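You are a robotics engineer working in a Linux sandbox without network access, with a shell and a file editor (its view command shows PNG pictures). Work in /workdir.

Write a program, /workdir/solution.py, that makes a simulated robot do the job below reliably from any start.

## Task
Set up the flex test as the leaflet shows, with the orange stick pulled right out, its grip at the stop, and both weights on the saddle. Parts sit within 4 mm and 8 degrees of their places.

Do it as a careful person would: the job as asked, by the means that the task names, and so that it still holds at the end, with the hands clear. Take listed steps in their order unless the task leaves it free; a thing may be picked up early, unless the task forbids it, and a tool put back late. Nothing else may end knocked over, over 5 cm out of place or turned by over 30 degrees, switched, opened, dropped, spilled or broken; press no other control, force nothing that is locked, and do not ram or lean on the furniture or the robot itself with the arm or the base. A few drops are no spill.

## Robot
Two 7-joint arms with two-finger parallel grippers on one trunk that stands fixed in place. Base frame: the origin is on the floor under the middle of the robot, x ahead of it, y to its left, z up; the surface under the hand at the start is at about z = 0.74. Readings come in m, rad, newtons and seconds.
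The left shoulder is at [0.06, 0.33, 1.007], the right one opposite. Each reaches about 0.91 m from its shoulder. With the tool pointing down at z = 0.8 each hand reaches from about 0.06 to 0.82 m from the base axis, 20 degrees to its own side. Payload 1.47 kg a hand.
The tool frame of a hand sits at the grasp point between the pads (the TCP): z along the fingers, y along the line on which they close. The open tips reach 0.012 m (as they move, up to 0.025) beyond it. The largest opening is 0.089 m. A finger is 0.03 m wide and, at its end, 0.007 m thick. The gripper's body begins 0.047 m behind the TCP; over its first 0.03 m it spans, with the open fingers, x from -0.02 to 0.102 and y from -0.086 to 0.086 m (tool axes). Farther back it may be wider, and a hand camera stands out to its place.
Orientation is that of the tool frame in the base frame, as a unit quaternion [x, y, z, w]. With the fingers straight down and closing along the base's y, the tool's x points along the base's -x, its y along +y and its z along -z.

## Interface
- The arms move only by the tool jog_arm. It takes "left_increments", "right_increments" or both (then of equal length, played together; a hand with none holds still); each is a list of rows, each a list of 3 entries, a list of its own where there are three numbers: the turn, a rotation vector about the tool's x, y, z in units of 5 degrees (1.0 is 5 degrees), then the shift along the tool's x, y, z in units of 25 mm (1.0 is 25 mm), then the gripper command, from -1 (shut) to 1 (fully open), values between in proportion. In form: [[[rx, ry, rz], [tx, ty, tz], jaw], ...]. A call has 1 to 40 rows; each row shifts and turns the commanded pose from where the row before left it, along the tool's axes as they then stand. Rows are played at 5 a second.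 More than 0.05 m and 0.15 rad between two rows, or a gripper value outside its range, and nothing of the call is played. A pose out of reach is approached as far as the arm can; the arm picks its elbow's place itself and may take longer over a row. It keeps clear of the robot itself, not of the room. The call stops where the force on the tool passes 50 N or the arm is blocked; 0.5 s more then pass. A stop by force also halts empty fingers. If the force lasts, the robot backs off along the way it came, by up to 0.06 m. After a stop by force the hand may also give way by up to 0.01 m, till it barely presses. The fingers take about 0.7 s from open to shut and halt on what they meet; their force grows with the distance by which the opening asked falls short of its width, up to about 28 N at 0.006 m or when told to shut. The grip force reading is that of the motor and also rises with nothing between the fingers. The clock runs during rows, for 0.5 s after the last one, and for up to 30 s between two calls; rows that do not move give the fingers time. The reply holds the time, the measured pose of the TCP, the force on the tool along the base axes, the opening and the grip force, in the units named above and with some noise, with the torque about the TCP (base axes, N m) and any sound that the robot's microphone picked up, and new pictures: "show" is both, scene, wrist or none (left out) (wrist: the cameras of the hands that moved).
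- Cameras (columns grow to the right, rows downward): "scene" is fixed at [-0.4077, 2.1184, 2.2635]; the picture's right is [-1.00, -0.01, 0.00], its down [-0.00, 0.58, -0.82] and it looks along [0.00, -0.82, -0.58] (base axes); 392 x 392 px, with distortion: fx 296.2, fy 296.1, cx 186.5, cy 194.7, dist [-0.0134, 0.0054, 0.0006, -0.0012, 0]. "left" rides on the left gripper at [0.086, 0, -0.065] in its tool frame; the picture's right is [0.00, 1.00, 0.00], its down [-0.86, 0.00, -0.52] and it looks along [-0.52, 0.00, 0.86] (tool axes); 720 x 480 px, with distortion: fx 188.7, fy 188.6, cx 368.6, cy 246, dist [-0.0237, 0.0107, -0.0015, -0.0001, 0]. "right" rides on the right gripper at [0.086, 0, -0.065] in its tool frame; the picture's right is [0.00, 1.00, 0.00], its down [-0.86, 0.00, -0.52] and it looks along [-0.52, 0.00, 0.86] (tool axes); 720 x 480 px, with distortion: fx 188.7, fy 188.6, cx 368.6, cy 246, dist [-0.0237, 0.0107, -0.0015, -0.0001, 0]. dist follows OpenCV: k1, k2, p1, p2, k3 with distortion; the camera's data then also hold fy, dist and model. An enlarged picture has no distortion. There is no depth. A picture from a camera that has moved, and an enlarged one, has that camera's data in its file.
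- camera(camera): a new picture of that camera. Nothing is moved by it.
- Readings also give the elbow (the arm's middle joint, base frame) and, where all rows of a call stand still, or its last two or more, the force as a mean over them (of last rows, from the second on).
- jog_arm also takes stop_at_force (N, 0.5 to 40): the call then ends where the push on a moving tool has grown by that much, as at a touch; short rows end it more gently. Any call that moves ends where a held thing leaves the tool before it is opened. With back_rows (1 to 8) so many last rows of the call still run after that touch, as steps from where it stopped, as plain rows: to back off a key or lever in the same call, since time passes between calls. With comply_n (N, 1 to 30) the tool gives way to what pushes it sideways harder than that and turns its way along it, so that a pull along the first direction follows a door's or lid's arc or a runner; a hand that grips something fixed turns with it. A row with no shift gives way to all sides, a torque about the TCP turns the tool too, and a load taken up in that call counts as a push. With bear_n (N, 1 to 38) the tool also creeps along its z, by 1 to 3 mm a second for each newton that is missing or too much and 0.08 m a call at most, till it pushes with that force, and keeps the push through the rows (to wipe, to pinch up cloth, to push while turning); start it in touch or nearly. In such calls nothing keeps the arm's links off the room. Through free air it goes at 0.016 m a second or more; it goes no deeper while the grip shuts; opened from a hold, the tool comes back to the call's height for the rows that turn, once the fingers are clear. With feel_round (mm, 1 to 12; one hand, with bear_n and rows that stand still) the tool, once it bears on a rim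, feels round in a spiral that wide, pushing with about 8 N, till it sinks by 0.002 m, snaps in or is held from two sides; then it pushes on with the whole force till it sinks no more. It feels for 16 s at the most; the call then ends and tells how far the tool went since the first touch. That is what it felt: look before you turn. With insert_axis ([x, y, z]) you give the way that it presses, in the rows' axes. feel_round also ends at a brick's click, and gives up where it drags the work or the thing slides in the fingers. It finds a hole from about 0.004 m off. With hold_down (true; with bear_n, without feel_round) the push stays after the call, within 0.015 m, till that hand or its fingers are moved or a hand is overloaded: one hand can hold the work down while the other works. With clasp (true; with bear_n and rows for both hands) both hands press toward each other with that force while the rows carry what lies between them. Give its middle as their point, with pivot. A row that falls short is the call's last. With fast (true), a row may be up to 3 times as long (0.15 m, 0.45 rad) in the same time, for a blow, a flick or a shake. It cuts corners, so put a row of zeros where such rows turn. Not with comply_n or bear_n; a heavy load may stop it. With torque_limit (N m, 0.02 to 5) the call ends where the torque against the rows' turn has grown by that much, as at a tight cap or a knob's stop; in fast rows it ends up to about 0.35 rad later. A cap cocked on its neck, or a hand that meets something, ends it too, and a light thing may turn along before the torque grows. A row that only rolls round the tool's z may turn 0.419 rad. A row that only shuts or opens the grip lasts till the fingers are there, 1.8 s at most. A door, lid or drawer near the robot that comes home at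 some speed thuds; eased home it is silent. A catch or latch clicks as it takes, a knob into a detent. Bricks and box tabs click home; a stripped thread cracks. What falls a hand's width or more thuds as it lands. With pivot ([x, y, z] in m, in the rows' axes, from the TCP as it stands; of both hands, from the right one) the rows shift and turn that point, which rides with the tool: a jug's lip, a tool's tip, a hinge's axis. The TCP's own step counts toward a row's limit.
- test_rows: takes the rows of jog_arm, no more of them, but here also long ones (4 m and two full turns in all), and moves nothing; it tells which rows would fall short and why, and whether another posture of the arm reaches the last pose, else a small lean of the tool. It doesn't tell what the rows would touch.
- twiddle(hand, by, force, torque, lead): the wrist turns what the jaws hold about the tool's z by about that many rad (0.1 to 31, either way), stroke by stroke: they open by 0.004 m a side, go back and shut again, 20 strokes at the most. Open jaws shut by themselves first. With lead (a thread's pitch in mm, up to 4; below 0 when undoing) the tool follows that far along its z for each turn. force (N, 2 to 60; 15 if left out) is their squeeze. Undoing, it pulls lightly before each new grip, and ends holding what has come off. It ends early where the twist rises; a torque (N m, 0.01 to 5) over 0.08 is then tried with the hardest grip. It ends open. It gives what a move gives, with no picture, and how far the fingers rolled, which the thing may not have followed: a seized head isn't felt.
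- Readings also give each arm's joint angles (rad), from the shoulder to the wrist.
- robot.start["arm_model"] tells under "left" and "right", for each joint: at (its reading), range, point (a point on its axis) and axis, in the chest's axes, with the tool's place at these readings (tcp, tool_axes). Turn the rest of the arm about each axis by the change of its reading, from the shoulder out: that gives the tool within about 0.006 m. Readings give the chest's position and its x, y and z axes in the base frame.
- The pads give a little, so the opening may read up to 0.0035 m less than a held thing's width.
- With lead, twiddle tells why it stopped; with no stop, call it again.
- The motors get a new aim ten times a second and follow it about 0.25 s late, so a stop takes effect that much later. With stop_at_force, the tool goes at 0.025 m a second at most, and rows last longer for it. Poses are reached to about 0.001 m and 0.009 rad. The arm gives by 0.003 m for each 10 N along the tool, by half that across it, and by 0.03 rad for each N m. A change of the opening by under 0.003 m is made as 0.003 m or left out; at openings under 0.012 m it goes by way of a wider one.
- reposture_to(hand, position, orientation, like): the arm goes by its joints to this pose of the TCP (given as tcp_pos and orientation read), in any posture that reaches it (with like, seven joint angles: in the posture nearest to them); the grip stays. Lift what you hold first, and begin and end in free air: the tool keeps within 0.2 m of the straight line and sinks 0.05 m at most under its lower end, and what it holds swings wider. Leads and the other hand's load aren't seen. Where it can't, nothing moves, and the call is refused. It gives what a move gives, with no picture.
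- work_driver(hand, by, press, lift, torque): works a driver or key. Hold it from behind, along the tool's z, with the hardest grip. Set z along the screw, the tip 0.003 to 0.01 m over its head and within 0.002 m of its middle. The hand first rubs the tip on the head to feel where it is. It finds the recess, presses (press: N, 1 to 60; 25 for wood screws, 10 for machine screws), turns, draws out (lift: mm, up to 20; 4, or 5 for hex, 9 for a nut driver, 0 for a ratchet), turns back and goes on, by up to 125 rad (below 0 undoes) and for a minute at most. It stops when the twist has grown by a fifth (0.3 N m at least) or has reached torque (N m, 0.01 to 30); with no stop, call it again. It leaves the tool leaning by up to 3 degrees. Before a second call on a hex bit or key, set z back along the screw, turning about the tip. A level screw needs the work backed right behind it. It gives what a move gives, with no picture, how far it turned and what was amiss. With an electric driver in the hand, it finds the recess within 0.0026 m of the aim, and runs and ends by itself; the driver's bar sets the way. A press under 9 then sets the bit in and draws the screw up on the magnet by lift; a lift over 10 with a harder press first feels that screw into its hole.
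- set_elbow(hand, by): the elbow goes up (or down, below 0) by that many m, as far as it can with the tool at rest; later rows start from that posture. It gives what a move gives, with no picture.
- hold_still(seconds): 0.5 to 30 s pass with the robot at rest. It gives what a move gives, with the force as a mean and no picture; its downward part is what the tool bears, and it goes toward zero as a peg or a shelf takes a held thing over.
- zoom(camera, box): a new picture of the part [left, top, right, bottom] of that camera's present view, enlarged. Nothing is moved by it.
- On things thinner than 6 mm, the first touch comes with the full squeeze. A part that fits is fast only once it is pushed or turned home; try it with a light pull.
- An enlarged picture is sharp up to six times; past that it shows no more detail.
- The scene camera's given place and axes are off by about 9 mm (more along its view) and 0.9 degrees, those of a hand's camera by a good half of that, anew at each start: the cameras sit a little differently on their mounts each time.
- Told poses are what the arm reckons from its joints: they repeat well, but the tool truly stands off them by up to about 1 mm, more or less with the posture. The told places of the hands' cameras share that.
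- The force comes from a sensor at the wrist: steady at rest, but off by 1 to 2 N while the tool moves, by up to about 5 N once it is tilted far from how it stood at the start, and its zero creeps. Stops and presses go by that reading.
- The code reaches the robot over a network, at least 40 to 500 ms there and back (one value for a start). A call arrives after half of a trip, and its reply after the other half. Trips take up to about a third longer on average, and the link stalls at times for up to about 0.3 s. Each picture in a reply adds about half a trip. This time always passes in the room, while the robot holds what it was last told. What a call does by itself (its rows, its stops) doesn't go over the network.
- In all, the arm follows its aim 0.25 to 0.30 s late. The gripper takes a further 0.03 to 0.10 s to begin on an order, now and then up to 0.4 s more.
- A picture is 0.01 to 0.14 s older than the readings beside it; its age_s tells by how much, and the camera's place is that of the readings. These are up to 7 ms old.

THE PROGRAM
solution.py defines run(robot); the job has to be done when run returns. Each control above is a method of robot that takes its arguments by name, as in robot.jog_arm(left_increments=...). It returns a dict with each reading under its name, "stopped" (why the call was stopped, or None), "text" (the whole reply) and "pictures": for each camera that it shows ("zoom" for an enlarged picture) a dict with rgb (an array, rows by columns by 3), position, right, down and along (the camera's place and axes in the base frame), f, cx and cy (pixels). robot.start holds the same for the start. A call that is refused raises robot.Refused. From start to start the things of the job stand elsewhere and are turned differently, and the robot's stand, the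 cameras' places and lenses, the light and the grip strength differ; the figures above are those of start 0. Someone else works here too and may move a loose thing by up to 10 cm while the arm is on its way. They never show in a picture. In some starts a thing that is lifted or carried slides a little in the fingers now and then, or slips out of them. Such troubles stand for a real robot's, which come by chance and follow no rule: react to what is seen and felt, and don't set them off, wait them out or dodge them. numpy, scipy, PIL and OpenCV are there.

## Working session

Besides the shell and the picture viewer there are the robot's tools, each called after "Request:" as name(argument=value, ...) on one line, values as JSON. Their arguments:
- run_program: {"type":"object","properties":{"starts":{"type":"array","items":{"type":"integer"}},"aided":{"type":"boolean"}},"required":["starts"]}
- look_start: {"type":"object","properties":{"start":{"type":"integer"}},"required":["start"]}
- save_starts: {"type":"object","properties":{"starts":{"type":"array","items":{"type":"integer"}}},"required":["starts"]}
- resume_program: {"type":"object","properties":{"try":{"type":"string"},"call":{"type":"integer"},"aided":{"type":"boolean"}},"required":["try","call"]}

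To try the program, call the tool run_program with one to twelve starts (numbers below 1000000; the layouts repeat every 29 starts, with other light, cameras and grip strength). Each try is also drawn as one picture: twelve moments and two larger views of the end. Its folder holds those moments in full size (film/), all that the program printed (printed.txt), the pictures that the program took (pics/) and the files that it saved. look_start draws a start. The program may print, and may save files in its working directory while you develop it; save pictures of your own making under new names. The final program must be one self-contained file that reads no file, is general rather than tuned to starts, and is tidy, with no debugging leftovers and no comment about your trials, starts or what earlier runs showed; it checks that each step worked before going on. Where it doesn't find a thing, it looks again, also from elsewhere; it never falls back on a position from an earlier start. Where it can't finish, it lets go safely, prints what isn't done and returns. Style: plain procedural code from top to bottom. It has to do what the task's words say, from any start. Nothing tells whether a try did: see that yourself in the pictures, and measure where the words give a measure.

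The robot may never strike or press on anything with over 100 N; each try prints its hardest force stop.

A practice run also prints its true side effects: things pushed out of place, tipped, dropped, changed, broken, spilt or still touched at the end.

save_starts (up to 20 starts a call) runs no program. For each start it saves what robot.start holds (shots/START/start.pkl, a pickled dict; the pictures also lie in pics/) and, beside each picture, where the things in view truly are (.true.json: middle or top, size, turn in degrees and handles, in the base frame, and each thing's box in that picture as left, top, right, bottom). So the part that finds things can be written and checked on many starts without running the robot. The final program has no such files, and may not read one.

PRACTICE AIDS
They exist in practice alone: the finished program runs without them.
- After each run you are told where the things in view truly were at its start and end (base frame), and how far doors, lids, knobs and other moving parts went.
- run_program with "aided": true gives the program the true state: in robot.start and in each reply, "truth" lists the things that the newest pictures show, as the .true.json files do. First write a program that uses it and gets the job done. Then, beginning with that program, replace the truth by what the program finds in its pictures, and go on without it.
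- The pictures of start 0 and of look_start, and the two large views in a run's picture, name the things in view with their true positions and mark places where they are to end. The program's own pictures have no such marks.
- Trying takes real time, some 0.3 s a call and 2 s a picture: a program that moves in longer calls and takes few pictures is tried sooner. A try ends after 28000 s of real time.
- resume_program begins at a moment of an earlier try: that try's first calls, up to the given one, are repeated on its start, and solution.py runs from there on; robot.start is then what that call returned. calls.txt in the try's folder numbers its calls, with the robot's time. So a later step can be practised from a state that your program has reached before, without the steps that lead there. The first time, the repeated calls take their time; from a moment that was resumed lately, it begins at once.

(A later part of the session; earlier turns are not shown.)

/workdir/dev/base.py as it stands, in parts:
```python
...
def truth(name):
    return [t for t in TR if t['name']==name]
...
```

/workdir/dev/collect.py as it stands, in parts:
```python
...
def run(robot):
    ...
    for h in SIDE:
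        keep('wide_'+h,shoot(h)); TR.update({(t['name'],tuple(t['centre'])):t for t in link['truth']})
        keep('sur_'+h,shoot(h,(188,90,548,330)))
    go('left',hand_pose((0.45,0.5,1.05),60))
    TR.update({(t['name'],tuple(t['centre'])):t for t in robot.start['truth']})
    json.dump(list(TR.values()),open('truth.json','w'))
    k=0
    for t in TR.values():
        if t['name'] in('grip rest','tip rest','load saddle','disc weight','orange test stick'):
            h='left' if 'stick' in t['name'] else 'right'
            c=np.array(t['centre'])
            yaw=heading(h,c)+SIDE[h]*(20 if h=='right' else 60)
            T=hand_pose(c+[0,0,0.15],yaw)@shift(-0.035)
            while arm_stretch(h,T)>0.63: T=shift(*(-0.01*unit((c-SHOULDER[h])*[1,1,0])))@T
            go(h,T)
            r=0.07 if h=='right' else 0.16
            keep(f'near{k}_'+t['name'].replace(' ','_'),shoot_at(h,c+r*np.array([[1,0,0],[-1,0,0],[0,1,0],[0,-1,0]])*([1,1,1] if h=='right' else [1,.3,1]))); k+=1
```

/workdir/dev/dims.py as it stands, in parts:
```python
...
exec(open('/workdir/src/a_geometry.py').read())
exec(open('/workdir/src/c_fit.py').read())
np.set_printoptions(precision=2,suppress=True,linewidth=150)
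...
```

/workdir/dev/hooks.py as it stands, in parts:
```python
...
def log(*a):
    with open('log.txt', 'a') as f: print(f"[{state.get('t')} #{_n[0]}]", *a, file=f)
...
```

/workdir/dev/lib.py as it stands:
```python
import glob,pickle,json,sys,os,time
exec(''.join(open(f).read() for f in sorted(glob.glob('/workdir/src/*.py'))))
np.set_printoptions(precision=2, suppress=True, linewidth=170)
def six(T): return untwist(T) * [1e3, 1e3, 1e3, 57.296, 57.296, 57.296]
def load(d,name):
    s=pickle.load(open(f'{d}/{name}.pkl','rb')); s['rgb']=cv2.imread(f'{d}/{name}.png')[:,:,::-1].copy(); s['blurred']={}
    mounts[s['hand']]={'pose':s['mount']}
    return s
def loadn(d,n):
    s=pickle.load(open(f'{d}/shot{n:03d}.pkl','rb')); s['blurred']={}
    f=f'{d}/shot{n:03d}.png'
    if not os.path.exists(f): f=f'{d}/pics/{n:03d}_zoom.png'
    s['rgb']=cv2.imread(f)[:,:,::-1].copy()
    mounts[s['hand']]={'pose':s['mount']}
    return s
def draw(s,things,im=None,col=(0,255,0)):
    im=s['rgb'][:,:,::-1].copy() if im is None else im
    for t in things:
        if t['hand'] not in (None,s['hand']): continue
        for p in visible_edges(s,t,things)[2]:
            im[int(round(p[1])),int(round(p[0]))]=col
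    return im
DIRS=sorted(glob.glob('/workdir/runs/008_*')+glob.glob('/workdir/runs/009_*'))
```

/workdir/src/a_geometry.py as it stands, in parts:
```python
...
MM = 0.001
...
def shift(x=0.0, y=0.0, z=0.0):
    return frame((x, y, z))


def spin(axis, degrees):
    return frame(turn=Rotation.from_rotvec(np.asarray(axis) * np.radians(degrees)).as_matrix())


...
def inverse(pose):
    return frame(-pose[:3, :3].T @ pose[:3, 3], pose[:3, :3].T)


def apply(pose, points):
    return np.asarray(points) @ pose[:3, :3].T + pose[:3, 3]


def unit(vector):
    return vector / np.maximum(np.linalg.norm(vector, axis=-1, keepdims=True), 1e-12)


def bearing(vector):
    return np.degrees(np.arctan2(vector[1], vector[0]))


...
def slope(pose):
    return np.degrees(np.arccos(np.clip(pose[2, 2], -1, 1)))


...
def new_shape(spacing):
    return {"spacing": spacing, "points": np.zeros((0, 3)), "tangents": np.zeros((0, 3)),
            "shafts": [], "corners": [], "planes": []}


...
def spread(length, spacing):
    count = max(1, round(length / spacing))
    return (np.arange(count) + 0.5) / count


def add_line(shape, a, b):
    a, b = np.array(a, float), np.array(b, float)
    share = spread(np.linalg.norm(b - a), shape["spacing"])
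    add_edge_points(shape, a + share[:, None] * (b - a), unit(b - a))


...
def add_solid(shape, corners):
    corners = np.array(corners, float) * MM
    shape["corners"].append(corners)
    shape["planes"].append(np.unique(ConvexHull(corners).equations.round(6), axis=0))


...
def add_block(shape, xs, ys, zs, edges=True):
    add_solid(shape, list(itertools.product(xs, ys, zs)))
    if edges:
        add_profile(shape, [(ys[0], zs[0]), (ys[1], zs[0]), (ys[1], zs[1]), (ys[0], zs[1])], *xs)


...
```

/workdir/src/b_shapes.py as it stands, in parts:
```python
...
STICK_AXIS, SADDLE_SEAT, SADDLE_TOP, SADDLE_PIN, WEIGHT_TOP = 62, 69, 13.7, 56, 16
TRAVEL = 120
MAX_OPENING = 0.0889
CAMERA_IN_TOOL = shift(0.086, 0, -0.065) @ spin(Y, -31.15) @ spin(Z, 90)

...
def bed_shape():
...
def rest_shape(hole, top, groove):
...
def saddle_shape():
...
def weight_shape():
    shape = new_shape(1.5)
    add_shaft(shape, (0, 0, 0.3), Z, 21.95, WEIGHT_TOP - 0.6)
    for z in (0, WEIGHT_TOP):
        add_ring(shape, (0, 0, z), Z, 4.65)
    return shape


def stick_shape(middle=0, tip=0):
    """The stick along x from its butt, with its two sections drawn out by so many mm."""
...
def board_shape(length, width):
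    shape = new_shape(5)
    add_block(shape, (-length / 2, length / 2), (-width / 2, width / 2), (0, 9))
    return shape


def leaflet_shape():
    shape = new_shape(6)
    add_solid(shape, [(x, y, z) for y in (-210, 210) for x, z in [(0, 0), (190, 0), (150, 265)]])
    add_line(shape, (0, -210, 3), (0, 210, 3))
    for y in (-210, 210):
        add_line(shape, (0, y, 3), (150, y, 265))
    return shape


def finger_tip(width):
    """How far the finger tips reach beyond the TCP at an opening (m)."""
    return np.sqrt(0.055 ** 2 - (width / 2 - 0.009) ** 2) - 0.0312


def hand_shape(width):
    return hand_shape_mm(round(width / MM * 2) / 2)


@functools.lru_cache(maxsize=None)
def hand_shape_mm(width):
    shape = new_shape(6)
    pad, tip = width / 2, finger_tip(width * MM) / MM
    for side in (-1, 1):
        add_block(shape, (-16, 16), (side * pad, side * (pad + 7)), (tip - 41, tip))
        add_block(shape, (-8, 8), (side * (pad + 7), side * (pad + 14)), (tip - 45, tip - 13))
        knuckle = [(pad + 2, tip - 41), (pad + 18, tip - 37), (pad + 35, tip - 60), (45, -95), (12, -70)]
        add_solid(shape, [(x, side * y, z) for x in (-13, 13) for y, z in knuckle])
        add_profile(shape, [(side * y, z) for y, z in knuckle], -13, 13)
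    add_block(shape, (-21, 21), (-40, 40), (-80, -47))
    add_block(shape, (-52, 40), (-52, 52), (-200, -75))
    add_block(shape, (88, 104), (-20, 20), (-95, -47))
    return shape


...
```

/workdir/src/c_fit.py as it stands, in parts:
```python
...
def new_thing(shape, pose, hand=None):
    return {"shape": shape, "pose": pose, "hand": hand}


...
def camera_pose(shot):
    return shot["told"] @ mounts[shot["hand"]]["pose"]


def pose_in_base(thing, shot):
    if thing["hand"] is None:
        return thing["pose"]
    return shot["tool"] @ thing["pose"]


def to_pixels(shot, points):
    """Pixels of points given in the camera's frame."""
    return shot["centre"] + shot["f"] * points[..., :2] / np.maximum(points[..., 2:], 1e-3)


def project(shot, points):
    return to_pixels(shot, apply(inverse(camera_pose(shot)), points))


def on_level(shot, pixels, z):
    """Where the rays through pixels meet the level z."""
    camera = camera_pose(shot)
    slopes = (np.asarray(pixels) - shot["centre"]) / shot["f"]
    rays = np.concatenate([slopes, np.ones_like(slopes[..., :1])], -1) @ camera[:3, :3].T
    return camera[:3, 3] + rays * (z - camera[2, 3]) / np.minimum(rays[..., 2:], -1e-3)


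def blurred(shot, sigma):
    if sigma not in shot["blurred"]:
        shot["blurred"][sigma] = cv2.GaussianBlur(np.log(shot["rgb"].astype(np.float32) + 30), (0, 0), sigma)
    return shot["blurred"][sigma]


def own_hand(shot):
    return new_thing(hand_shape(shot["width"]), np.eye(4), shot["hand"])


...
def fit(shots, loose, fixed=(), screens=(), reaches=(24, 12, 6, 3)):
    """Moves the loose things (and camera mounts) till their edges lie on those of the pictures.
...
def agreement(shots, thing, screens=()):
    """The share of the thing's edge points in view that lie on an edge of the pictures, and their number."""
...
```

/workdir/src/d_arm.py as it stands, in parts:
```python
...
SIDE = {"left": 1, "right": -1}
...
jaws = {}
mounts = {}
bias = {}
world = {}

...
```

View /tmp/p.png

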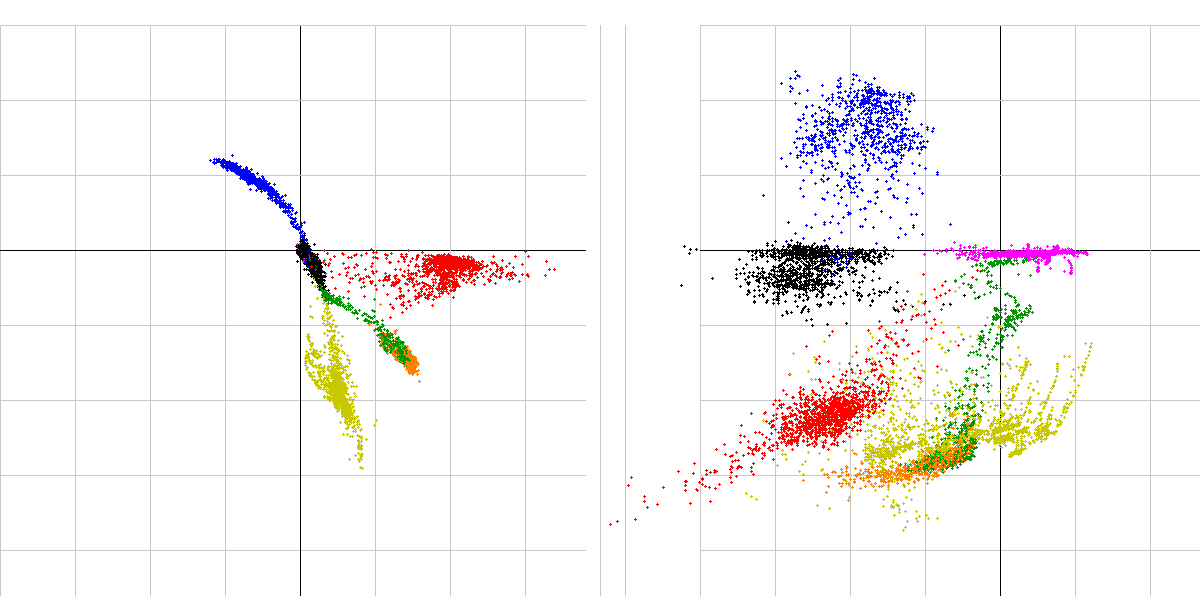

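```bash
cd /workdir && cat > src/c_see.py <<'EOF'


# ---------------------------------------------------------------- recognising things by colour and outline

def learn_table_colour(shot):
    places = [(x, y, TABLE) for x in np.arange(0.3, 0.7, 0.01) for y in np.arange(-0.3, 0.6, 0.01)]
    light = np.log(sample(shot["rgb"].astype(np.float32), project(shot, places)[None])[0] + 8)
    light = light[np.isfinite(light).all(1)]
    table_colour[shot["hand"]] = np.median(light - light[:, 1:2], axis=0) + np.median(light[:, 1])


def sample(image, pixels):
    return cv2.remap(image, pixels.astype(np.float32), None, cv2.INTER_LINEAR, borderValue=(np.nan,) * 3)


def colour_mask(shot, colour):
    light = np.log(cv2.GaussianBlur(shot["rgb"].astype(np.float32), (0, 0), 0.7) + 8) - table_colour[shot["hand"]]
    level, red, blue = light[..., 1], light[..., 0] - light[..., 1], light[..., 2] - light[..., 1]
    return {"blue": blue - red > 0.3,
            "red": (red > 0.5) & (blue > -0.55 * red),
            "orange": (red > 0.42) & (blue < -0.65 * red) & (blue > -1.6 * red),
            "brass": blue + 0.8 * red < -0.36,
            "black": (level < -0.75) & (red < 0.25) & (blue > -0.35) & (blue - red < 0.2),
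            "wood": (red - blue > 0.22) & (level > -0.6)}[colour]


def reduced(shot, scale):
    small = cv2.resize(shot["rgb"], None, fx=scale, fy=scale, interpolation=cv2.INTER_AREA)
    return dict(shot, rgb=small, f=shot["f"] * scale, centre=(shot["centre"] + 0.5) * scale - 0.5, blurred={})


def silhouette(shot, thing, first_solid=0):
    mask = np.zeros(shot["rgb"].shape[:2], np.uint8)
    to_camera = inverse(camera_pose(shot)) @ pose_in_base(thing, shot)
    for corners in thing["shape"]["corners"][first_solid:]:
        seen = apply(to_camera, corners)
        if seen[:, 2].min() > 0.01:
            cv2.fillConvexPoly(mask, cv2.convexHull((to_pixels(shot, seen) * 16).astype(np.int32)), 1, shift=4)
    return mask


def screens_for(name, hand):
    return [thing for other, thing in world.items() if other != name and thing["hand"] in (None, hand)]


def evidence(shot, name):
    """Per pixel: 1 where the thing's colour shows, -1 where it does not, 0 where another thing may hide it."""
    colour = KIT[name]["colour"]
    found = colour_mask(shot, colour)
    votes = np.where(found, 1, -1).astype(np.float32)
    for other, thing in [("hand", own_hand(shot))] + list(world.items()):
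        if other not in (name, "board") and thing["hand"] in (None, shot["hand"]):
            cover = cv2.dilate(silhouette(shot, thing, first_solid=other == "bed"), np.ones((3, 3))) > 0
            alike = other == "leaflet" or colour == (KIT[other]["colour"] if other in KIT else "black")
            votes[cover if alike or colour == "black" and other == "stick" else cover & ~found] = 0
    return votes


def patches(shot, name):
    """Places on the table where a patch of the thing's colour and about its size shows, the likeliest first."""
    count, _, stats, middles = cv2.connectedComponentsWithStats((evidence(shot, name) > 0).astype(np.uint8))
    found = []
    for area, middle in zip(stats[1:, cv2.CC_STAT_AREA], middles[1:]):
        place = on_level(shot, middle, TABLE + 0.025)
        ray = apply(inverse(camera_pose(shot)), place)
        size = area * (ray[2] / shot["f"]) ** 2 * ray[2] / np.linalg.norm(ray) / 0.002
        if 0.15 < size < 3.5 and 0.15 < place[0] < 0.95 and -0.55 < place[1] < 0.85:
            found.append((abs(np.log(size)), place))
    return [place for _, place in sorted(found, key=lambda entry: entry[0])]


def overlap(shot, votes, thing):
    """How well the thing's silhouette and the patch of colour that it touches cover each other (0 to 1)."""
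    inside = silhouette(shot, thing) > 0
    labels = cv2.connectedComponents((votes > 0).astype(np.uint8))[1]
    near = cv2.dilate(inside.astype(np.uint8), np.ones((13, 13))) > 0
    patch = np.isin(labels, labels[inside]) & (votes > 0) & near
    return (patch & inside).sum() / max((patch | inside & (votes < 0)).sum(), 0.3 * inside.sum(), 1)


def recognise(shot, name, guesses, normal, play):
    """Slides each guess across normal onto the thing's colour and fits the best ones; gives a score and a thing."""
    camera = camera_pose(shot)
    middle = np.vstack(guesses[0]["shape"]["corners"]).mean(0)
    depth = apply(inverse(camera) @ pose_in_base(guesses[0], shot), middle)[2]
    small = reduced(shot, min(1, depth / shot["f"] / MM))
    votes, ranked = evidence(small, name), []
    for guess in guesses:
        pose = pose_in_base(guess, shot)
        cover = silhouette(small, guess)
        left, top, width, height = cv2.boundingRect(cover)
        if width:
            match = cv2.matchTemplate(votes, cover[top:top + height, left:left + width].astype(np.float32), cv2.TM_CCORR)
            _, score, _, corner = cv2.minMaxLoc(match)
            centre = apply(pose, middle)
            target = on_plane(small, project(small, centre) + corner - (left, top), centre, normal)
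            moved = guess["pose"] @ shift(*(target - centre) @ pose[:3, :3])
            ranked.append((score, dict(guess, pose=moved)))
    ranked.sort(key=lambda entry: -entry[0])
    screens, results = screens_for(name, shot["hand"]), [(0, None)]
    for _, thing in ranked[:5]:
        fit([shot], [(thing, play)], screens=screens, reaches=(16, 8, 5, 3))
        share, count = agreement([shot], thing, screens)
        results.append((share * overlap(small, votes, thing) * (count > 40), thing))
    return max(results, key=lambda entry: entry[0])


def level_under(place):
    for name in ("board", "bed"):
        if name in world:
            corners = world[name]["shape"]["corners"][0]
            if (np.abs(apply(inverse(world[name]["pose"]), place)[:2]) < corners.max(0)[:2]).all():
                return TABLE + corners[:, 2].max()
    return TABLE


def lying(name, turn, place):
    """The pose of a part that lies so turned, with its middle over place."""
    corners = apply(turn, np.vstack(KIT[name]["shape"]["corners"]))
    middle = corners.mean(0)
    return shift(place[0] - middle[0], place[1] - middle[1], level_under(place) - corners[:, 2].min()) @ turn


def recognise_part(shot, name, place):
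    part, results = KIT[name], []
    for turns in (part["lies"][:1], part["lies"][1:]):
        yaws = [0] if part["colour"] == "brass" and not results else range(0, 360 if results else 180, 10)
        guesses = [new_thing(part["shape"], lying(name, spin(Z, yaw) @ turn, place)) for turn in turns for yaw in yaws]
        results.append(recognise(shot, name, guesses, Z, (10, 10, 4, 6, 6, 10)))
        if results[0][0] > 0.7:
            break
    return max(results, key=lambda entry: entry[0])


def scan(shot, image, rim, xs, ys, yaws):
    """Poses on the table, the best first, at which image is higher at the inner than at the outer points of rim."""
    places = np.array([(x, y, TABLE) for x in np.arange(*xs, 0.008) for y in np.arange(*ys, 0.008)])
    found = []
    for yaw in yaws:
        points = places[:, None] + apply(spin(Z, yaw), np.reshape(rim, (-1, 3)) * MM)
        values = sample(image, project(shot, points)).reshape(len(places), -1, 2)
        score = np.nan_to_num(np.tanh((values[..., 0] - values[..., 1]) / 0.1)).mean(1)
        found.append((score.max(), shift(*places[score.argmax()]) @ spin(Z, yaw)))
    return [pose for _, pose in sorted(found, key=lambda entry: -entry[0])]


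def rectangle_rim(length, width, z):
    rim = [[(x, side * (width / 2 + out), z) for out in (-7, 7)]
           for x in (spread(length, 35) - 0.5) * length for side in (-1, 1)]
    return rim + [[(side * (length / 2 + out), y, z) for out in (-7, 7)]
                  for y in (spread(width, 20) - 0.5) * width for side in (-1, 1)]
EOF
python3 - <<'EOF'
import re
p='/workdir/src/c_fit.py'; s=open(p).read()
old=s[s.index('def on_level'):s.index('def blurred')]
new='''def on_plane(shot, pixels, point, normal):
    """Where the rays through pixels meet a plane."""
    camera = camera_pose(shot)
    slopes = (np.asarray(pixels) - shot["centre"]) / shot["f"]
    rays = np.concatenate([slopes, np.ones_like(slopes[..., :1])], -1) @ camera[:3, :3].T
    return camera[:3, 3] + rays * np.abs((point - camera[:3, 3]) @ normal / (rays @ normal))[..., None]


def on_level(shot, pixels, z):
    return on_plane(shot, pixels, Z * z, Z)


'''
open(p,'w').write(s.replace(old,new))
p='/workdir/src/d_arm.py'; s=open(p).read()
s=s.replace("mounts = {}\n","mounts = {}\ntable_colour = {}\n"); open(p,'w').write(s)
p='/workdir/src/b_shapes.py'; s=open(p).read()
s=s.replace("TRAVEL = 120\n","TRAVEL = 120\nTABLE = 0.74\n")
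s+='''

REST_LIES = [np.eye(4), spin(Y, 90), spin(X, 114), spin(X, 180)]
WEIGHT = {"shape": weight_shape(), "colour": "brass", "lies": [np.eye(4), spin(X, 90)]}
KIT = {"grip rest": {"shape": rest_shape(26, 41.5, 24.5), "colour": "black", "lies": REST_LIES},
       "tip rest": {"shape": rest_shape(20, 44.35, 33.25), "colour": "blue", "lies": REST_LIES},
       "stick": {"shape": stick_shape(), "colour": "orange"},
       "saddle": {"shape": saddle_shape(), "colour": "red",
                  "lies": [np.eye(4), spin(Y, 90), spin(Y, 113), spin(X, 92), spin(X, 145)]},
       "first weight": WEIGHT, "second weight": WEIGHT}
'''
open(p,'w').write(s)
EOF
cat > /tmp/t1.py <<'EOF'
exec(open('/workdir/dev/lib.py').read())
for d in DIRS:
    TR=json.load(open(d+'/truth.json')); T={t['name']:t for t in TR}
    world.clear()
    w={h:load(d,'wide_'+h) for h in SIDE}
    for h in SIDE: learn_table_colour(w[h])
    t0=time.time()
    out=[d[-7:]]
    for h in SIDE:
        s=w[h]; img=blurred(s,1.2).mean(2); img[silhouette(s,own_hand(s))>0]=np.nan
        ps=scan(s,img,rectangle_rim(500,100,20),(.4,.8),(-.15,.45),range(-180,0,3))
        t=T['flex test bed']
        out.append((h,((ps[0][:2,3]-t['centre'][:2])*1e3).round(),round((bearing(ps[0][:,0])-t['yaw']+90)%180-90)))
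    s=w['right']; img=colour_mask(s,'wood').astype(np.float32)
    ps=scan(s,img,rectangle_rim(300,160,9),(.4,.8),(-.4,.1),range(-90,90,4))
    t=T.get('weight board')
    if t: out.append(('board',((ps[0][:2,3]-t['centre'][:2])*1e3).round(),round((bearing(ps[0][:,0])-t['yaw'])%180-90)))
    print(out,round(time.time()-t0,1))
EOF
python3 /tmp/t1.py
```

```text
['_start0', ('left', array([2., 1.]), -1), ('right', array([2., 9.]), -1), ('board', array([-3.,  4.]), 0)] 2.3
['_start3', ('left', array([1., 2.]), -1), ('right', array([ 1., -6.]), -1), ('board', array([-7., -4.]), -2)] 2.6
['start11', ('left', array([-3., -1.]), 0), ('right', array([-3., -1.]), 0), ('board', array([1., 0.]), 1)] 2.7
['start14', ('left', array([ 1., -8.]), -1), ('right', array([1., 0.]), -1), ('board', array([ 2., -4.]), -2)] 2.6
['start15', ('left', array([-4., -1.]), 0), ('right', array([-4., -9.]), 0), ('board', array([-7., -4.]), 2)] 2.6
['start17', ('left', array([-5.,  4.]), 0), ('right', array([3., 4.]), 0), ('board', array([1., 4.]), 2)] 2.6
['start21', ('left', array([-5.,  2.]), 0), ('right', array([ -5., -46.]), 0), ('board', array([-3.,  6.]), 0)] 2.9
['start23', ('left', array([ 1., -4.]), 2), ('right', array([ 1., -4.]), -1), ('board', array([-1., -2.]), 2)] 3.1
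['start26', ('left', array([-2., -5.]), -1), ('right', array([-2., -5.]), -1), ('board', array([-4., -3.]), -1)] 3.2
['start27', ('left', array([1., 9.]), -1), ('right', array([ 1., -7.]), -1), ('board', array([-4., -4.]), 1)] 3.1
['_start4', ('left', array([-2., -1.]), 1), ('right', array([-2., -9.]), 1), ('board', array([ 1., -4.]), 2)] 3.0
['_start7', ('left', array([-4., -7.]), 0), ('right', array([-4.,  1.]), 0), ('board', array([0., 5.]), 0)] 3.1
```

```bash
cd /workdir && cat > /tmp/t2.py <<'EOF'
exec(open('/workdir/dev/lib.py').read())
ims=[]
for d in DIRS:
    TR=json.load(open(d+'/truth.json')); T={t['name']:t for t in TR}
    world.clear()
    w={h:load(d,'wide_'+h) for h in SIDE}; su={h:load(d,'sur_'+h) for h in SIDE}
    t=T.get('flex test leaflet')
    if not t: continue
    sh=new_shape(6); add_solid(sh, [(x, y, z) for y in (-210, 210) for x, z in [(0, 0), (190, 0), (134, 265)]])
    for a,b in [((0,-210,1),(0,210,1)),((0,-210,1),(134,-210,265)),((0,210,1),(134,210,265)),((134,-210,265),(134,210,265))]: add_line(sh,a,b)
    P=shift(*t['centre'][:2],.74)@spin(Z,t['yaw']+90)@shift(-.0965)
    th=new_thing(sh,P)
    fit(list(w.values()),[(th,(20,20,5,3,8,5))],reaches=(16,12,8,4,3))
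    print(d[-7:],six(inverse(P)@th['pose']),agreement(list(w.values()),th),end=' ')
    t=T['weight board']; P=shift(*t['centre'][:2],.74)@spin(Z,t['yaw']+90); b=new_thing(board_shape(300,160),P)
    fit([su['right']],[(b,(10,10,3,1,1,5))],reaches=(12,8,4,3)); print(six(inverse(P)@b['pose']),agreement([su['right']],b)[0].round(2))
    ims.append(draw(w['right'],[th,b],col=(0,0,255)))
cv2.imwrite('/tmp/m.png',np.hstack(ims[2:4]))
EOF
python3 /tmp/t2.py
```

```text
_start0 [ 4.37  1.18 -1.81 -1.47  2.39 -1.21] (np.float64(1.0), 200) Traceback (most recent call last):
  File "/tmp/t2.py", line 16, in <module>
    fit([su['right']],[(b,(10,10,3,1,1,5))],reaches=(12,8,4,3)); print(six(inverse(P)@b['pose']),agreement([su['right']],b)[0].round(2))
                                                                                                 ^^^^^^^^^^^^^^^^^^^^^^^^^^^^^^^^^^^
AttributeError: 'float' object has no attribute 'round'
```

View /tmp/m.png

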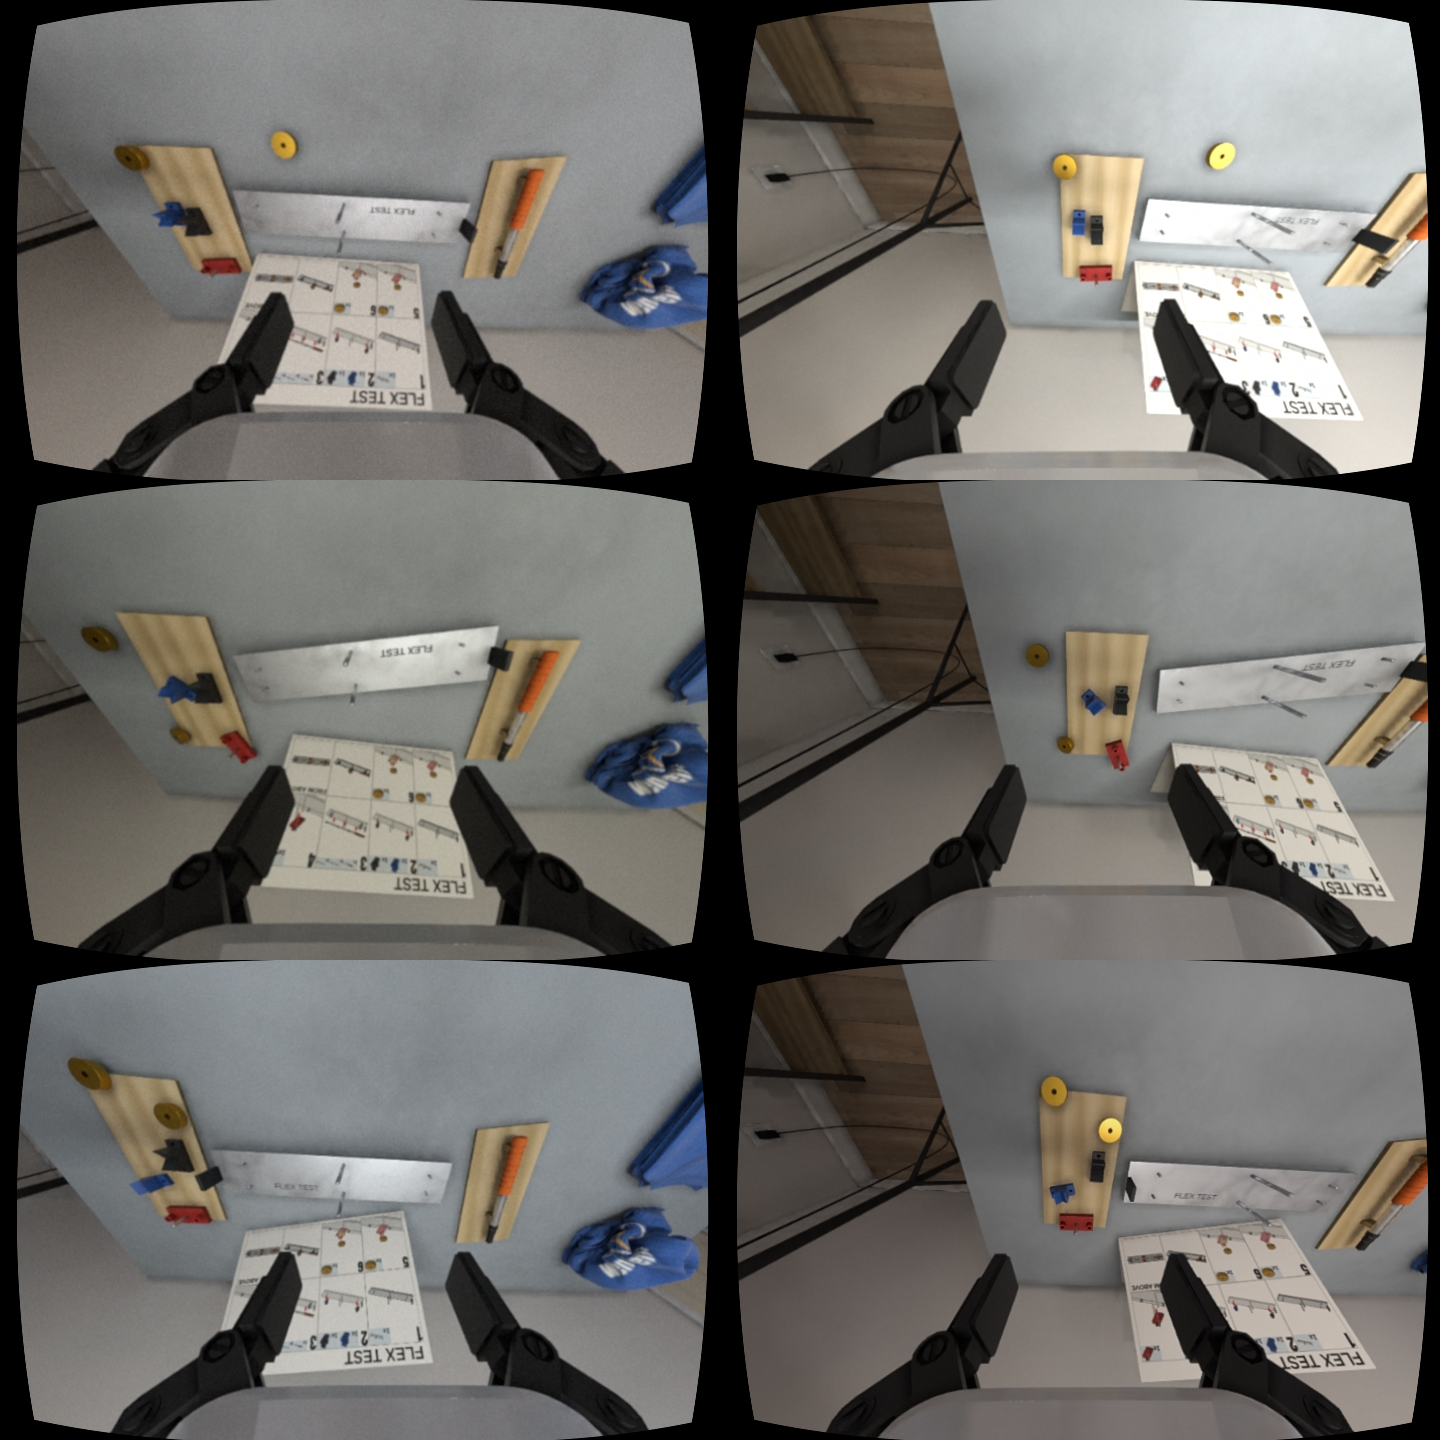

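```bash
cd /workdir && sed -i "s/\[0\].round(2))/[0])/; s/^for d in DIRS:/for d in DIRS[2:]:/" /tmp/t2.py && python3 /tmp/t2.py
```

```text
start11 [ 0.82 -3.13  3.72 -0.08  2.93  0.29] (np.float64(0.8793103448275862), 348) [-0.34 -2.4  -2.76 -0.09  0.01  0.  ] 0.9954128440366973
start14 [ 1.09 -1.03  4.08 -0.37  3.21 -0.33] (np.float64(0.9846625766871165), 326) [ 0.84 -0.29 -2.96 -0.06  0.03 -0.53] 0.9818181818181818
start15 [-0.87 -2.4   3.58 -0.78  3.66  0.26] (np.float64(0.9390243902439024), 328) [ 1.02 -0.98 -2.85 -0.03 -0.   -0.02] 0.9357798165137615
start17 [-0.68  0.63  7.05  0.18  2.76  0.24] (np.float64(0.9952153110047847), 209) [0. 0. 0. 0. 0. 0.] 0.0
start21 [0. 0. 0. 0. 0. 0.] (0.0, 0) [0. 0. 0. 0. 0. 0.] 0.0
start23 [ 0.68 -1.76  2.31 -1.15  2.85 -1.04] (np.float64(0.864321608040201), 199) [0. 0. 0. 0. 0. 0.] 0.0
start26 [-1.67  1.25  3.59 -0.31  0.65  0.12] (np.float64(0.9548022598870056), 177) [0. 0. 0. 0. 0. 0.] 0.0
start27 [0. 0. 0. 0. 0. 0.] (0.0, 0) [0. 0. 0. 0. 0. 0.] 0.0
_start4 [0. 0. 0. 0. 0. 0.] (0.0, 0) [0. 0. 0. 0. 0. 0.] 0.0
_start7 [-0.78  0.53  3.92 -0.48  3.81  0.2 ] (np.float64(0.9572192513368984), 374) [-0.1   1.83 -3.14 -0.09  0.06 -0.12] 0.926605504587156
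```

```bash
cd /workdir && python3 - <<'EOF'
p='/workdir/src/b_shapes.py'; s=open(p).read()
old=s[s.index('def leaflet_shape'):s.index('def finger_tip')]
new='''def leaflet_shape():
    shape = new_shape(6)
    add_solid(shape, [(x, y, z) for y in (-210, 210) for x, z in [(0, 0), (190, 0), (148, 263)]])
    sheet = [(0.5, -210, 1), (0.5, 210, 1), (148, 210, 263), (148, -210, 263)]
    for a, b in zip(sheet, sheet[1:] + sheet[:1]):
        add_line(shape, a, b)
    return shape


'''
s=s.replace(old,new)
s=s.replace('''def hand_shape(width):
    return hand_shape_mm(round(width / MM * 2) / 2)
''','''def hand_shape(width, whole=True):
    return hand_shape_mm(round(width / MM * 2) / 2, whole)
''').replace("def hand_shape_mm(width):","def hand_shape_mm(width, whole):")
s=s.replace('''    add_block(shape, (-52, 40), (-52, 52), (-200, -75))
    add_block(shape, (88, 104), (-20, 20), (-95, -47))
''','''    if whole:
        add_block(shape, (-52, 52), (-52, 52), (-247, -75))
        add_block(shape, (21, 104), (-24, 24), (-100, -47))
''')
open(p,'w').write(s)
p='/workdir/src/c_fit.py'; s=open(p).read()
s=s.replace('new_thing(hand_shape(shot["width"]), np.eye(4)','new_thing(hand_shape(shot["width"], whole=False), np.eye(4)')
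open(p,'w').write(s)
p='/workdir/src/c_see.py'; s=open(p).read()
s=s.replace('if seen[:, 2].min() > 0.01:','if seen[:, 2].max() > 0.01:')
open(p,'w').write(s)
EOF
cat > /tmp/t3.py <<'EOF'
exec(open('/workdir/dev/lib.py').read())
NM={'grip rest':'grip rest','tip rest':'tip rest','load saddle':'saddle','disc weight':'first weight'}
for d in DIRS[2:]:
    TR=json.load(open(d+'/truth.json')); T={t['name']:t for t in TR}
    world.clear()
    w={h:load(d,'wide_'+h) for h in SIDE}; su={h:load(d,'sur_'+h) for h in SIDE}
    for h in SIDE: learn_table_colour(w[h])
    t=T['flex test bed']; world['bed']=new_thing(bed_shape(),shift(*t['centre'][:2],.74)@spin(Z,t['yaw']))
    t=T['weight board']; world['board']=new_thing(board_shape(300,160),shift(*t['centre'][:2],.74)@spin(Z,t['yaw']+90))
    s=w['left']; img=blurred(s,1.2).mean(2); img[(silhouette(s,own_hand(s))|cv2.dilate(silhouette(s,world['bed']),np.ones((5,5))))>0]=np.nan
    rim=[[(x,y,max(0,x*1.78)) for x in (8,-8)] for y in range(-200,201,20)]+[[(x,sd*(210+o),x*1.78) for o in (-8,8)] for x in range(10,140,15) for sd in (-1,1)]
    ps=scan(s,img,rim,(.55,.95),(-.2,.5),range(-40,41,3))
    world['leaflet']=lf=new_thing(leaflet_shape(),ps[0]); fit(list(w.values()),[(lf,(15,15,1,.3,.3,5))],reaches=(8,6,4,3))
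    t=T['flex test leaflet']; P=shift(*t['centre'][:2],.74)@spin(Z,t['yaw']+90)@shift(-.0965)
    print(d[-7:],'leaflet',six(inverse(P)@lf['pose']).round(),round(agreement(list(w.values()),lf)[0],2))
    for nm,name in NM.items():
        pl=patches(w['right'],name); o=[]
        for p in pl:
            t=min([t for t in TR if t['name']==nm],key=lambda t:np.linalg.norm(p-t['centre'])); e=np.linalg.norm((p-t['centre'])[:2])
            if e>.03: o.append(f'FALSE{p[:2]}'); continue
            t0=time.time(); sc,th=recognise_part(su['right'],name,p)
            c=apply(th['pose'],(0,0,t['size'][2]/2))
            o.append(f"{sc:.2f} {((c-t['centre'])*1e3).round()} yaw {0 if 'weight' in name else (bearing(th['pose'][:,0])-t['yaw']+90)%180-90:.0f} tilt {slope(th['pose']):.0f}/{t['tilt']}")
        print('   ',name,o)
EOF
python3 /tmp/t3.py
```

```text
start11 leaflet [ 2. -2. -0. -0.  0.  1.] 0.88
    grip rest ['0.34 [-179. -314.   -0.] yaw -86 tilt 176/0', 'FALSE[0.71 0.6 ]']
    tip rest ['0.77 [-1. -3. -1.] yaw -8 tilt 4/0']
    saddle ['0.77 [-2. -2.  0.] yaw -0 tilt 0/0']
    first weight ['0.95 [-1. -2. -3.] yaw 0 tilt 2/0', '0.95 [ 17. 133.  -5.] yaw 0 tilt 1/16']
start14 leaflet [ 2. -0.  1. -0. -0. -0.] 0.99
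    grip rest ['0.37 [ -68. -316.    1.] yaw -58 tilt 2/0', 'FALSE[0.81 0.53]']
    tip rest ['FALSE[0.84 0.81]', '0.88 [-2. -1.  2.] yaw -3 tilt 3/0']
    saddle ['0.81 [-1. -1. -0.] yaw -1 tilt 1/0']
    first weight ['0.88 [ 1. -0. -3.] yaw 0 tilt 2/0', '0.93 [-20. 171.  -1.] yaw 0 tilt 1/0']
start15 leaflet [ 1. -1.  0.  0.  0.  0.] 0.96
    grip rest ['0.58 [-206. -342.   -0.] yaw 90 tilt 176/0', 'FALSE[0.32 0.28]', 'FALSE[0.73 0.6 ]']
    tip rest ['0.72 [ 0. -1. -1.] yaw -1 tilt 1/0']
    saddle ['0.76 [-1. -1. -1.] yaw -0 tilt 1/0']
    first weight ['0.81 [ 0. -1. -3.] yaw 0 tilt 2/0', '0.82 [-217.  -54.  -12.] yaw 0 tilt 2/24']
start17 leaflet [ 2.  1.  1.  0. -0.  1.] 0.99
    grip rest ['0.41 [-145. -317.   -1.] yaw 60 tilt 177/0', 'FALSE[0.3  0.28]', 'FALSE[0.76 0.63]', 'FALSE[ 0.65 -0.4 ]']
    tip rest ['0.82 [1. 2. 1.] yaw 1 tilt 0/0']
    saddle ['0.82 [ 1.  2. -1.] yaw 0 tilt 0/0']
    first weight ['0.88 [ 2.  2. -1.] yaw 0 tilt 2/0', '0.90 [ 32. 136.   0.] yaw 0 tilt 0/0']
start21 leaflet [ 2.  0.  1.  0. -0. -0.] 1.0
    grip rest ['0.39 [  32. -358.    2.] yaw -75 tilt 174/0', 'FALSE[0.73 0.58]', 'FALSE[0.56 0.43]']
    tip rest ['0.74 [-1.  1. -1.] yaw -0 tilt 1/0', 'FALSE[0.8 0.8]']
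    saddle ['0.79 [-1. -0. -1.] yaw -0 tilt 1/0']
    first weight ['0.96 [ -58. -104.   -4.] yaw 0 tilt 3/0', '0.96 [-1.  0. -4.] yaw 0 tilt 3/0']
start23 leaflet [ 2. -1.  1. -0. -0.  0.] 0.92
    grip rest ['0.35 [ -39. -346.    0.] yaw -59 tilt 1/0', 'FALSE[0.82 0.54]']
    tip rest ['FALSE[0.84 0.82]', '0.84 [ 4. -1. -0.] yaw 0 tilt 3/0']
    saddle ['0.81 [ 4. -0. -1.] yaw -1 tilt 1/0']
    first weight ['0.94 [ 3. -2. -3.] yaw 0 tilt 5/0', '0.95 [ -91. -241.   -3.] yaw 0 tilt 5/0']
start26 leaflet [-1. -1.  0.  0.  0.  1.] 0.98
    grip rest ['0.26 [-174. -328.   -1.] yaw -88 tilt 3/0', 'FALSE[0.74 0.61]', 'FALSE[0.32 0.29]']
    tip rest ['0.86 [-2.  0.  1.] yaw -0 tilt 2/0']
    saddle ['0.81 [ 3. -0. -8.] yaw -0 tilt 9/9']
    first weight ['0.95 [-2. -1. -2.] yaw 0 tilt 4/0', '0.95 [-181.   70.   -2.] yaw 0 tilt 3/0']
start27 leaflet [3. 0. 1. 0. 0. 0.] 0.98
    grip rest ['0.52 [-154. -303.   -1.] yaw 90 tilt 170/0', 'FALSE[0.8  0.53]']
    tip rest ['FALSE[0.84 0.82]', '0.82 [ 1. -0. -0.] yaw -4 tilt 5/0']
    saddle ['0.69 [ 0.  0. -2.] yaw -0 tilt 1/0']
    first weight ['0.77 [-118. -125.   -7.] yaw 0 tilt 0/0', '0.80 [ 1. -1. -4.] yaw 0 tilt 1/0']
_start4 leaflet [ 2.  0.  1.  0. -0.  0.] 0.99
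    grip rest ['0.55 [-197. -273.   -1.] yaw 87 tilt 174/0', 'FALSE[0.72 0.59]', 'FALSE[0.52 0.45]']
    tip rest ['0.83 [ 1. -2. -0.] yaw 0 tilt 2/0']
    saddle ['0.78 [ 2. -1. -2.] yaw -0 tilt 0/0']
    first weight ['0.80 [-31. 287.  -5.] yaw 0 tilt 2/0', '0.84 [ 2. -1. -3.] yaw 0 tilt 1/0']
_start7 leaflet [ 1.  2.  0.  0.  0. -0.] 0.98
    grip rest ['0.32 [-148. -343.   -0.] yaw -41 tilt 179/0', 'FALSE[0.73 0.62]']
    tip rest ['0.68 [-0.  2. -1.] yaw 1 tilt 2/0']
    saddle ['0.73 [-0.  2. -2.] yaw -0 tilt 0/0']
    first weight ['0.62 [-2. -1. -5.] yaw 0 tilt 4/20', '0.89 [-121.  221.   -3.] yaw 0 tilt 16/0']
```

```bash
cd /workdir && python3 - <<'EOF'
p='/workdir/src/c_see.py'; s=open(p).read()
old=s[s.index('def recognise(shot'):s.index('def scan(')]
new='''def recognise(shot, name, guesses, normal, play, slide=30):
    """Slides each guess across normal onto the thing's colour and fits the best ones; gives a score and a thing."""
    middle = np.vstack(guesses[0]["shape"]["corners"]).mean(0)
    depth = apply(inverse(camera_pose(shot)) @ pose_in_base(guesses[0], shot), middle)[2]
    small = reduced(shot, np.clip(depth / shot["f"] / MM, 0.05, 1))
    votes, ranked = evidence(small, name), []
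    padded = np.pad(votes, slide)
    for guess in guesses:
        cover, pose = silhouette(small, guess), pose_in_base(guess, shot)
        left, top, width, height = cv2.boundingRect(cover)
        if width:
            match = cv2.matchTemplate(padded[top:top + height + 2 * slide, left:left + width + 2 * slide],
                                      cover[top:top + height, left:left + width].astype(np.float32), cv2.TM_CCORR)
            _, score, _, corner = cv2.minMaxLoc(match)
            centre = apply(pose, middle)
            target = on_plane(small, project(small, centre) + corner - slide, centre, normal)
            ranked.append((score, dict(guess, pose=guess["pose"] @ shift(*(target - centre) @ pose[:3, :3]))))
    ranked.sort(key=lambda entry: -entry[0])
    screens, results = screens_for(name, shot["hand"]), [(0, None)]
    for _, thing in ranked[:6]:
        fit([shot], [(thing, play)], screens=screens, reaches=(16, 8, 5, 3))
        share, count = agreement([shot], thing, screens)
        results.append((share * overlap(small, votes, thing) * (count > 40), thing))
    return max(results, key=lambda entry: entry[0])


def footing(place):
    """The level under a place, and the turns of a thing there that leans on the edge of the board or the bed."""
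    level, leans = TABLE, []
    for name in ("board", "bed"):
        if name in world:
            half = world[name]["shape"]["corners"][0].max(0)
            local = apply(inverse(world[name]["pose"]), place)[:2]
            side = np.argmax(np.abs(local) - half[:2])
            beyond = abs(local[side]) - half[side]
            level = max(level, TABLE + half[2] * (beyond < 0))
            if abs(beyond) < 0.04:
                outward = world[name]["pose"][:3, side] * np.sign(local[side])
                leans += [spin(np.cross(Z, outward), angle) for angle in (12, 24)]
    return level, leans


def lying(name, turn, place, level):
    """The pose of a part that lies on a level, so turned, with its middle over place."""
    corners = apply(turn, np.vstack(KIT[name]["shape"]["corners"]))
    middle = corners.mean(0)
    return shift(place[0] - middle[0], place[1] - middle[1], level - corners[:, 2].min()) @ turn


def recognise_part(shot, name, place):
    """Tries the part upright, leaning on an edge and, failing these, toppled."""
    part, (level, leans) = KIT[name], footing(place)
    upright = [spin(Z, yaw) for yaw in ([0] if part is WEIGHT else range(0, 180, 10))]
    groups = [[lying(name, turn, place, level) for turn in upright],
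              [lying(name, lean @ turn, place, TABLE) for lean in leans for turn in upright],
              [lying(name, spin(Z, yaw) @ turn, place, level) for turn in part["toppled"] for yaw in range(0, 360, 12)]]
    best = (0, None)
    for poses, enough in zip(groups, (1, 1, 0.72)):
        if poses and best[0] < enough:
            found = recognise(shot, name, [new_thing(part["shape"], pose) for pose in poses], Z, (10, 10, 4, 5, 5, 10))
            best = max(best, found, key=lambda entry: entry[0])
    return best


'''
s=s.replace(old,new); open(p,'w').write(s)
p='/workdir/src/b_shapes.py'; s=open(p).read()
s=s.replace('REST_LIES = [np.eye(4), ','REST_TOPPLED = [').replace('REST_LIES','REST_TOPPLED').replace('"lies": [np.eye(4), ','"toppled": [').replace('"lies"','"toppled"')
open(p,'w').write(s)
EOF
python3 /tmp/t3.py | grep -v leaflet | sed "s/'FALSE[^']*',\? \?//g"
```

```text
    grip rest ['0.84 [-1. -2. -1.] yaw 1 tilt 1/0', ]
    tip rest ['0.77 [-1. -3. -1.] yaw -8 tilt 4/0']
    saddle ['0.77 [-2. -2.  0.] yaw -0 tilt 0/0']
    first weight ['0.95 [-1. -2. -3.] yaw 0 tilt 2/0', '0.83 [ 0. -3. -5.] yaw 0 tilt 18/16']
    grip rest ['0.87 [-2. -1.  3.] yaw 0 tilt 2/0', ]
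    tip rest ['0.88 [-2. -1.  2.] yaw -3 tilt 3/0']
    saddle ['0.81 [-1. -1. -0.] yaw -1 tilt 1/0']
    first weight ['0.95 [ 4. -0. -7.] yaw 0 tilt 9/0', '0.87 [ 0. -2. -2.] yaw 0 tilt 1/0']
    grip rest ['0.87 [ 0. -1. -1.] yaw 1 tilt 1/0', ]
    tip rest ['0.75 [ 1. -2. -1.] yaw -4 tilt 1/0']
    saddle ['0.78 [-0. -1. -1.] yaw -0 tilt 1/0']
    first weight ['0.82 [ 0. -1. -3.] yaw 0 tilt 2/0', '0.84 [-0. -1. -2.] yaw 0 tilt 27/24']
    grip rest ['0.84 [1. 2. 1.] yaw -1 tilt 2/0', ]
    tip rest ['0.82 [1. 2. 1.] yaw 1 tilt 0/0']
    saddle ['0.83 [ 3.  2. -3.] yaw -0 tilt 1/0']
    first weight ['0.87 [ 2.  2. -1.] yaw 0 tilt 1/0', '0.84 [ 3.  1. -3.] yaw 0 tilt 0/0']
    grip rest ['0.83 [-1. -0.  1.] yaw 0 tilt 3/0', ]
    tip rest ['0.75 [-1.  1. -1.] yaw 0 tilt 1/0', ]
    saddle ['0.80 [-0. -0. -1.] yaw 0 tilt 2/0']
    first weight ['0.95 [-0.  1. -3.] yaw 0 tilt 1/0', '0.96 [-1.  0. -4.] yaw 0 tilt 2/0']
    grip rest ['0.90 [ 3. -0.  1.] yaw 1 tilt 3/0', ]
    tip rest ['0.85 [ 7. -1. -5.] yaw 2 tilt 3/0']
    saddle ['0.81 [ 4. -0. -1.] yaw -1 tilt 1/0']
    first weight ['0.94 [ 3. -2. -3.] yaw 0 tilt 4/0', '0.86 [ 4.  1. -4.] yaw 0 tilt 1/0']
    grip rest ['0.87 [-1. -0.  0.] yaw 0 tilt 1/0', ]
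    tip rest ['0.86 [-2.  0.  1.] yaw -1 tilt 2/0']
    saddle ['0.82 [ 3. -0. -8.] yaw -0 tilt 9/9']
    first weight ['0.95 [-2. -1. -2.] yaw 0 tilt 3/0', '0.84 [ 0. -1. -3.] yaw 0 tilt 1/0']
    grip rest ['0.82 [ 3.  0. -2.] yaw 0 tilt 3/0', ]
    tip rest ['0.81 [ 0. -0. -0.] yaw -5 tilt 5/0']
    saddle ['0.68 [ 0.  0. -2.] yaw -0 tilt 1/0']
    first weight ['0.92 [ 1. -0. -3.] yaw 0 tilt 2/0', '0.80 [ 1. -1. -4.] yaw 0 tilt 1/0']
    grip rest ['0.79 [ 1. -2.  1.] yaw 1 tilt 0/0', ]
    tip rest ['0.83 [ 1. -2. -0.] yaw 0 tilt 2/0']
    saddle ['0.79 [ 4. -1. -4.] yaw -0 tilt 1/0']
    first weight ['0.93 [ 2. -2. -2.] yaw 0 tilt 2/0', '0.84 [ 2. -1. -3.] yaw 0 tilt 0/0']
    grip rest ['0.79 [ 0.  1. -1.] yaw -0 tilt 1/0', ]
    tip rest ['0.69 [ 0.  2. -3.] yaw 0 tilt 3/0']
    saddle ['0.74 [ 1.  2. -3.] yaw -0 tilt 1/0']
    first weight ['0.90 [-0.  4. -7.] yaw 0 tilt 18/20', '0.83 [ 0.  1. -4.] yaw 0 tilt 0/0']
```

```bash
cd /workdir && cat > /tmp/t4.py <<'EOF'
exec(open('/workdir/dev/lib.py').read())
ims=[]
for d in DIRS[2:7]:
    TR=json.load(open(d+'/truth.json')); T={t['name']:t for t in TR}
    f=glob.glob(d+'/near*orange*.png')[0]; s=load(d,os.path.basename(f)[:-4]); t=T['orange test stick']
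    P=shift(*t['centre'])@spin(Z,t['yaw'])@shift(-.1085); th=new_thing(stick_shape(),P)
    fit([s],[(th,(2,5,.3,.01,.2,2))],reaches=(12,8,5,3)); print(six(inverse(P)@th['pose']),agreement([s],th))
    eye=apply(inverse(th['pose']),camera_pose(s)[:3,3]); print(eye*1e3)
    side=unit(np.cross(X,eye))
    xs=np.arange(-15,285,.2)*MM; ys=np.arange(-20,20,.2)*MM
    pts=xs[None,:,None]*X+ys[:,None,None]*side
    im=np.nan_to_num(sample(s['rgb'].astype(np.float32),project(s,apply(th['pose'],pts)))).astype(np.uint8)[:,:,::-1].copy()
    for x in range(0,281,10):
        cv2.line(im,((x+15)*5,0),((x+15)*5,12),(255,0,0)); cv2.putText(im,str(x),((x+15)*5-12,24),0,.4,(255,0,0))
    ims.append(im)
cv2.imwrite('/tmp/m.png',np.vstack(ims[:4]))
EOF
python3 /tmp/t4.py
```

```text
[ 0.43  1.27 -0.11 -0.    0.11 -0.29] (np.float64(0.9591836734693877), 343)
[ 99.14 -50.9  211.18]
[-0.46 -1.18 -0.19  0.    0.18  0.45] (np.float64(0.9518072289156626), 332)
[108.84 -49.63 220.94]
[ 0.12 -0.76 -0.14 -0.    0.15 -0.14] (np.float64(0.9676470588235294), 340)
[102.26 -44.38 208.99]
[-0.26  0.73 -0.1  -0.    0.1  -0.09] (np.float64(0.9795918367346939), 343)
[ 91.16 -53.05 214.14]
[ 0.16  1.69 -0.09 -0.    0.11 -0.31] (np.float64(0.9825072886297376), 343)
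[ 96.82 -53.97 214.8 ]
```

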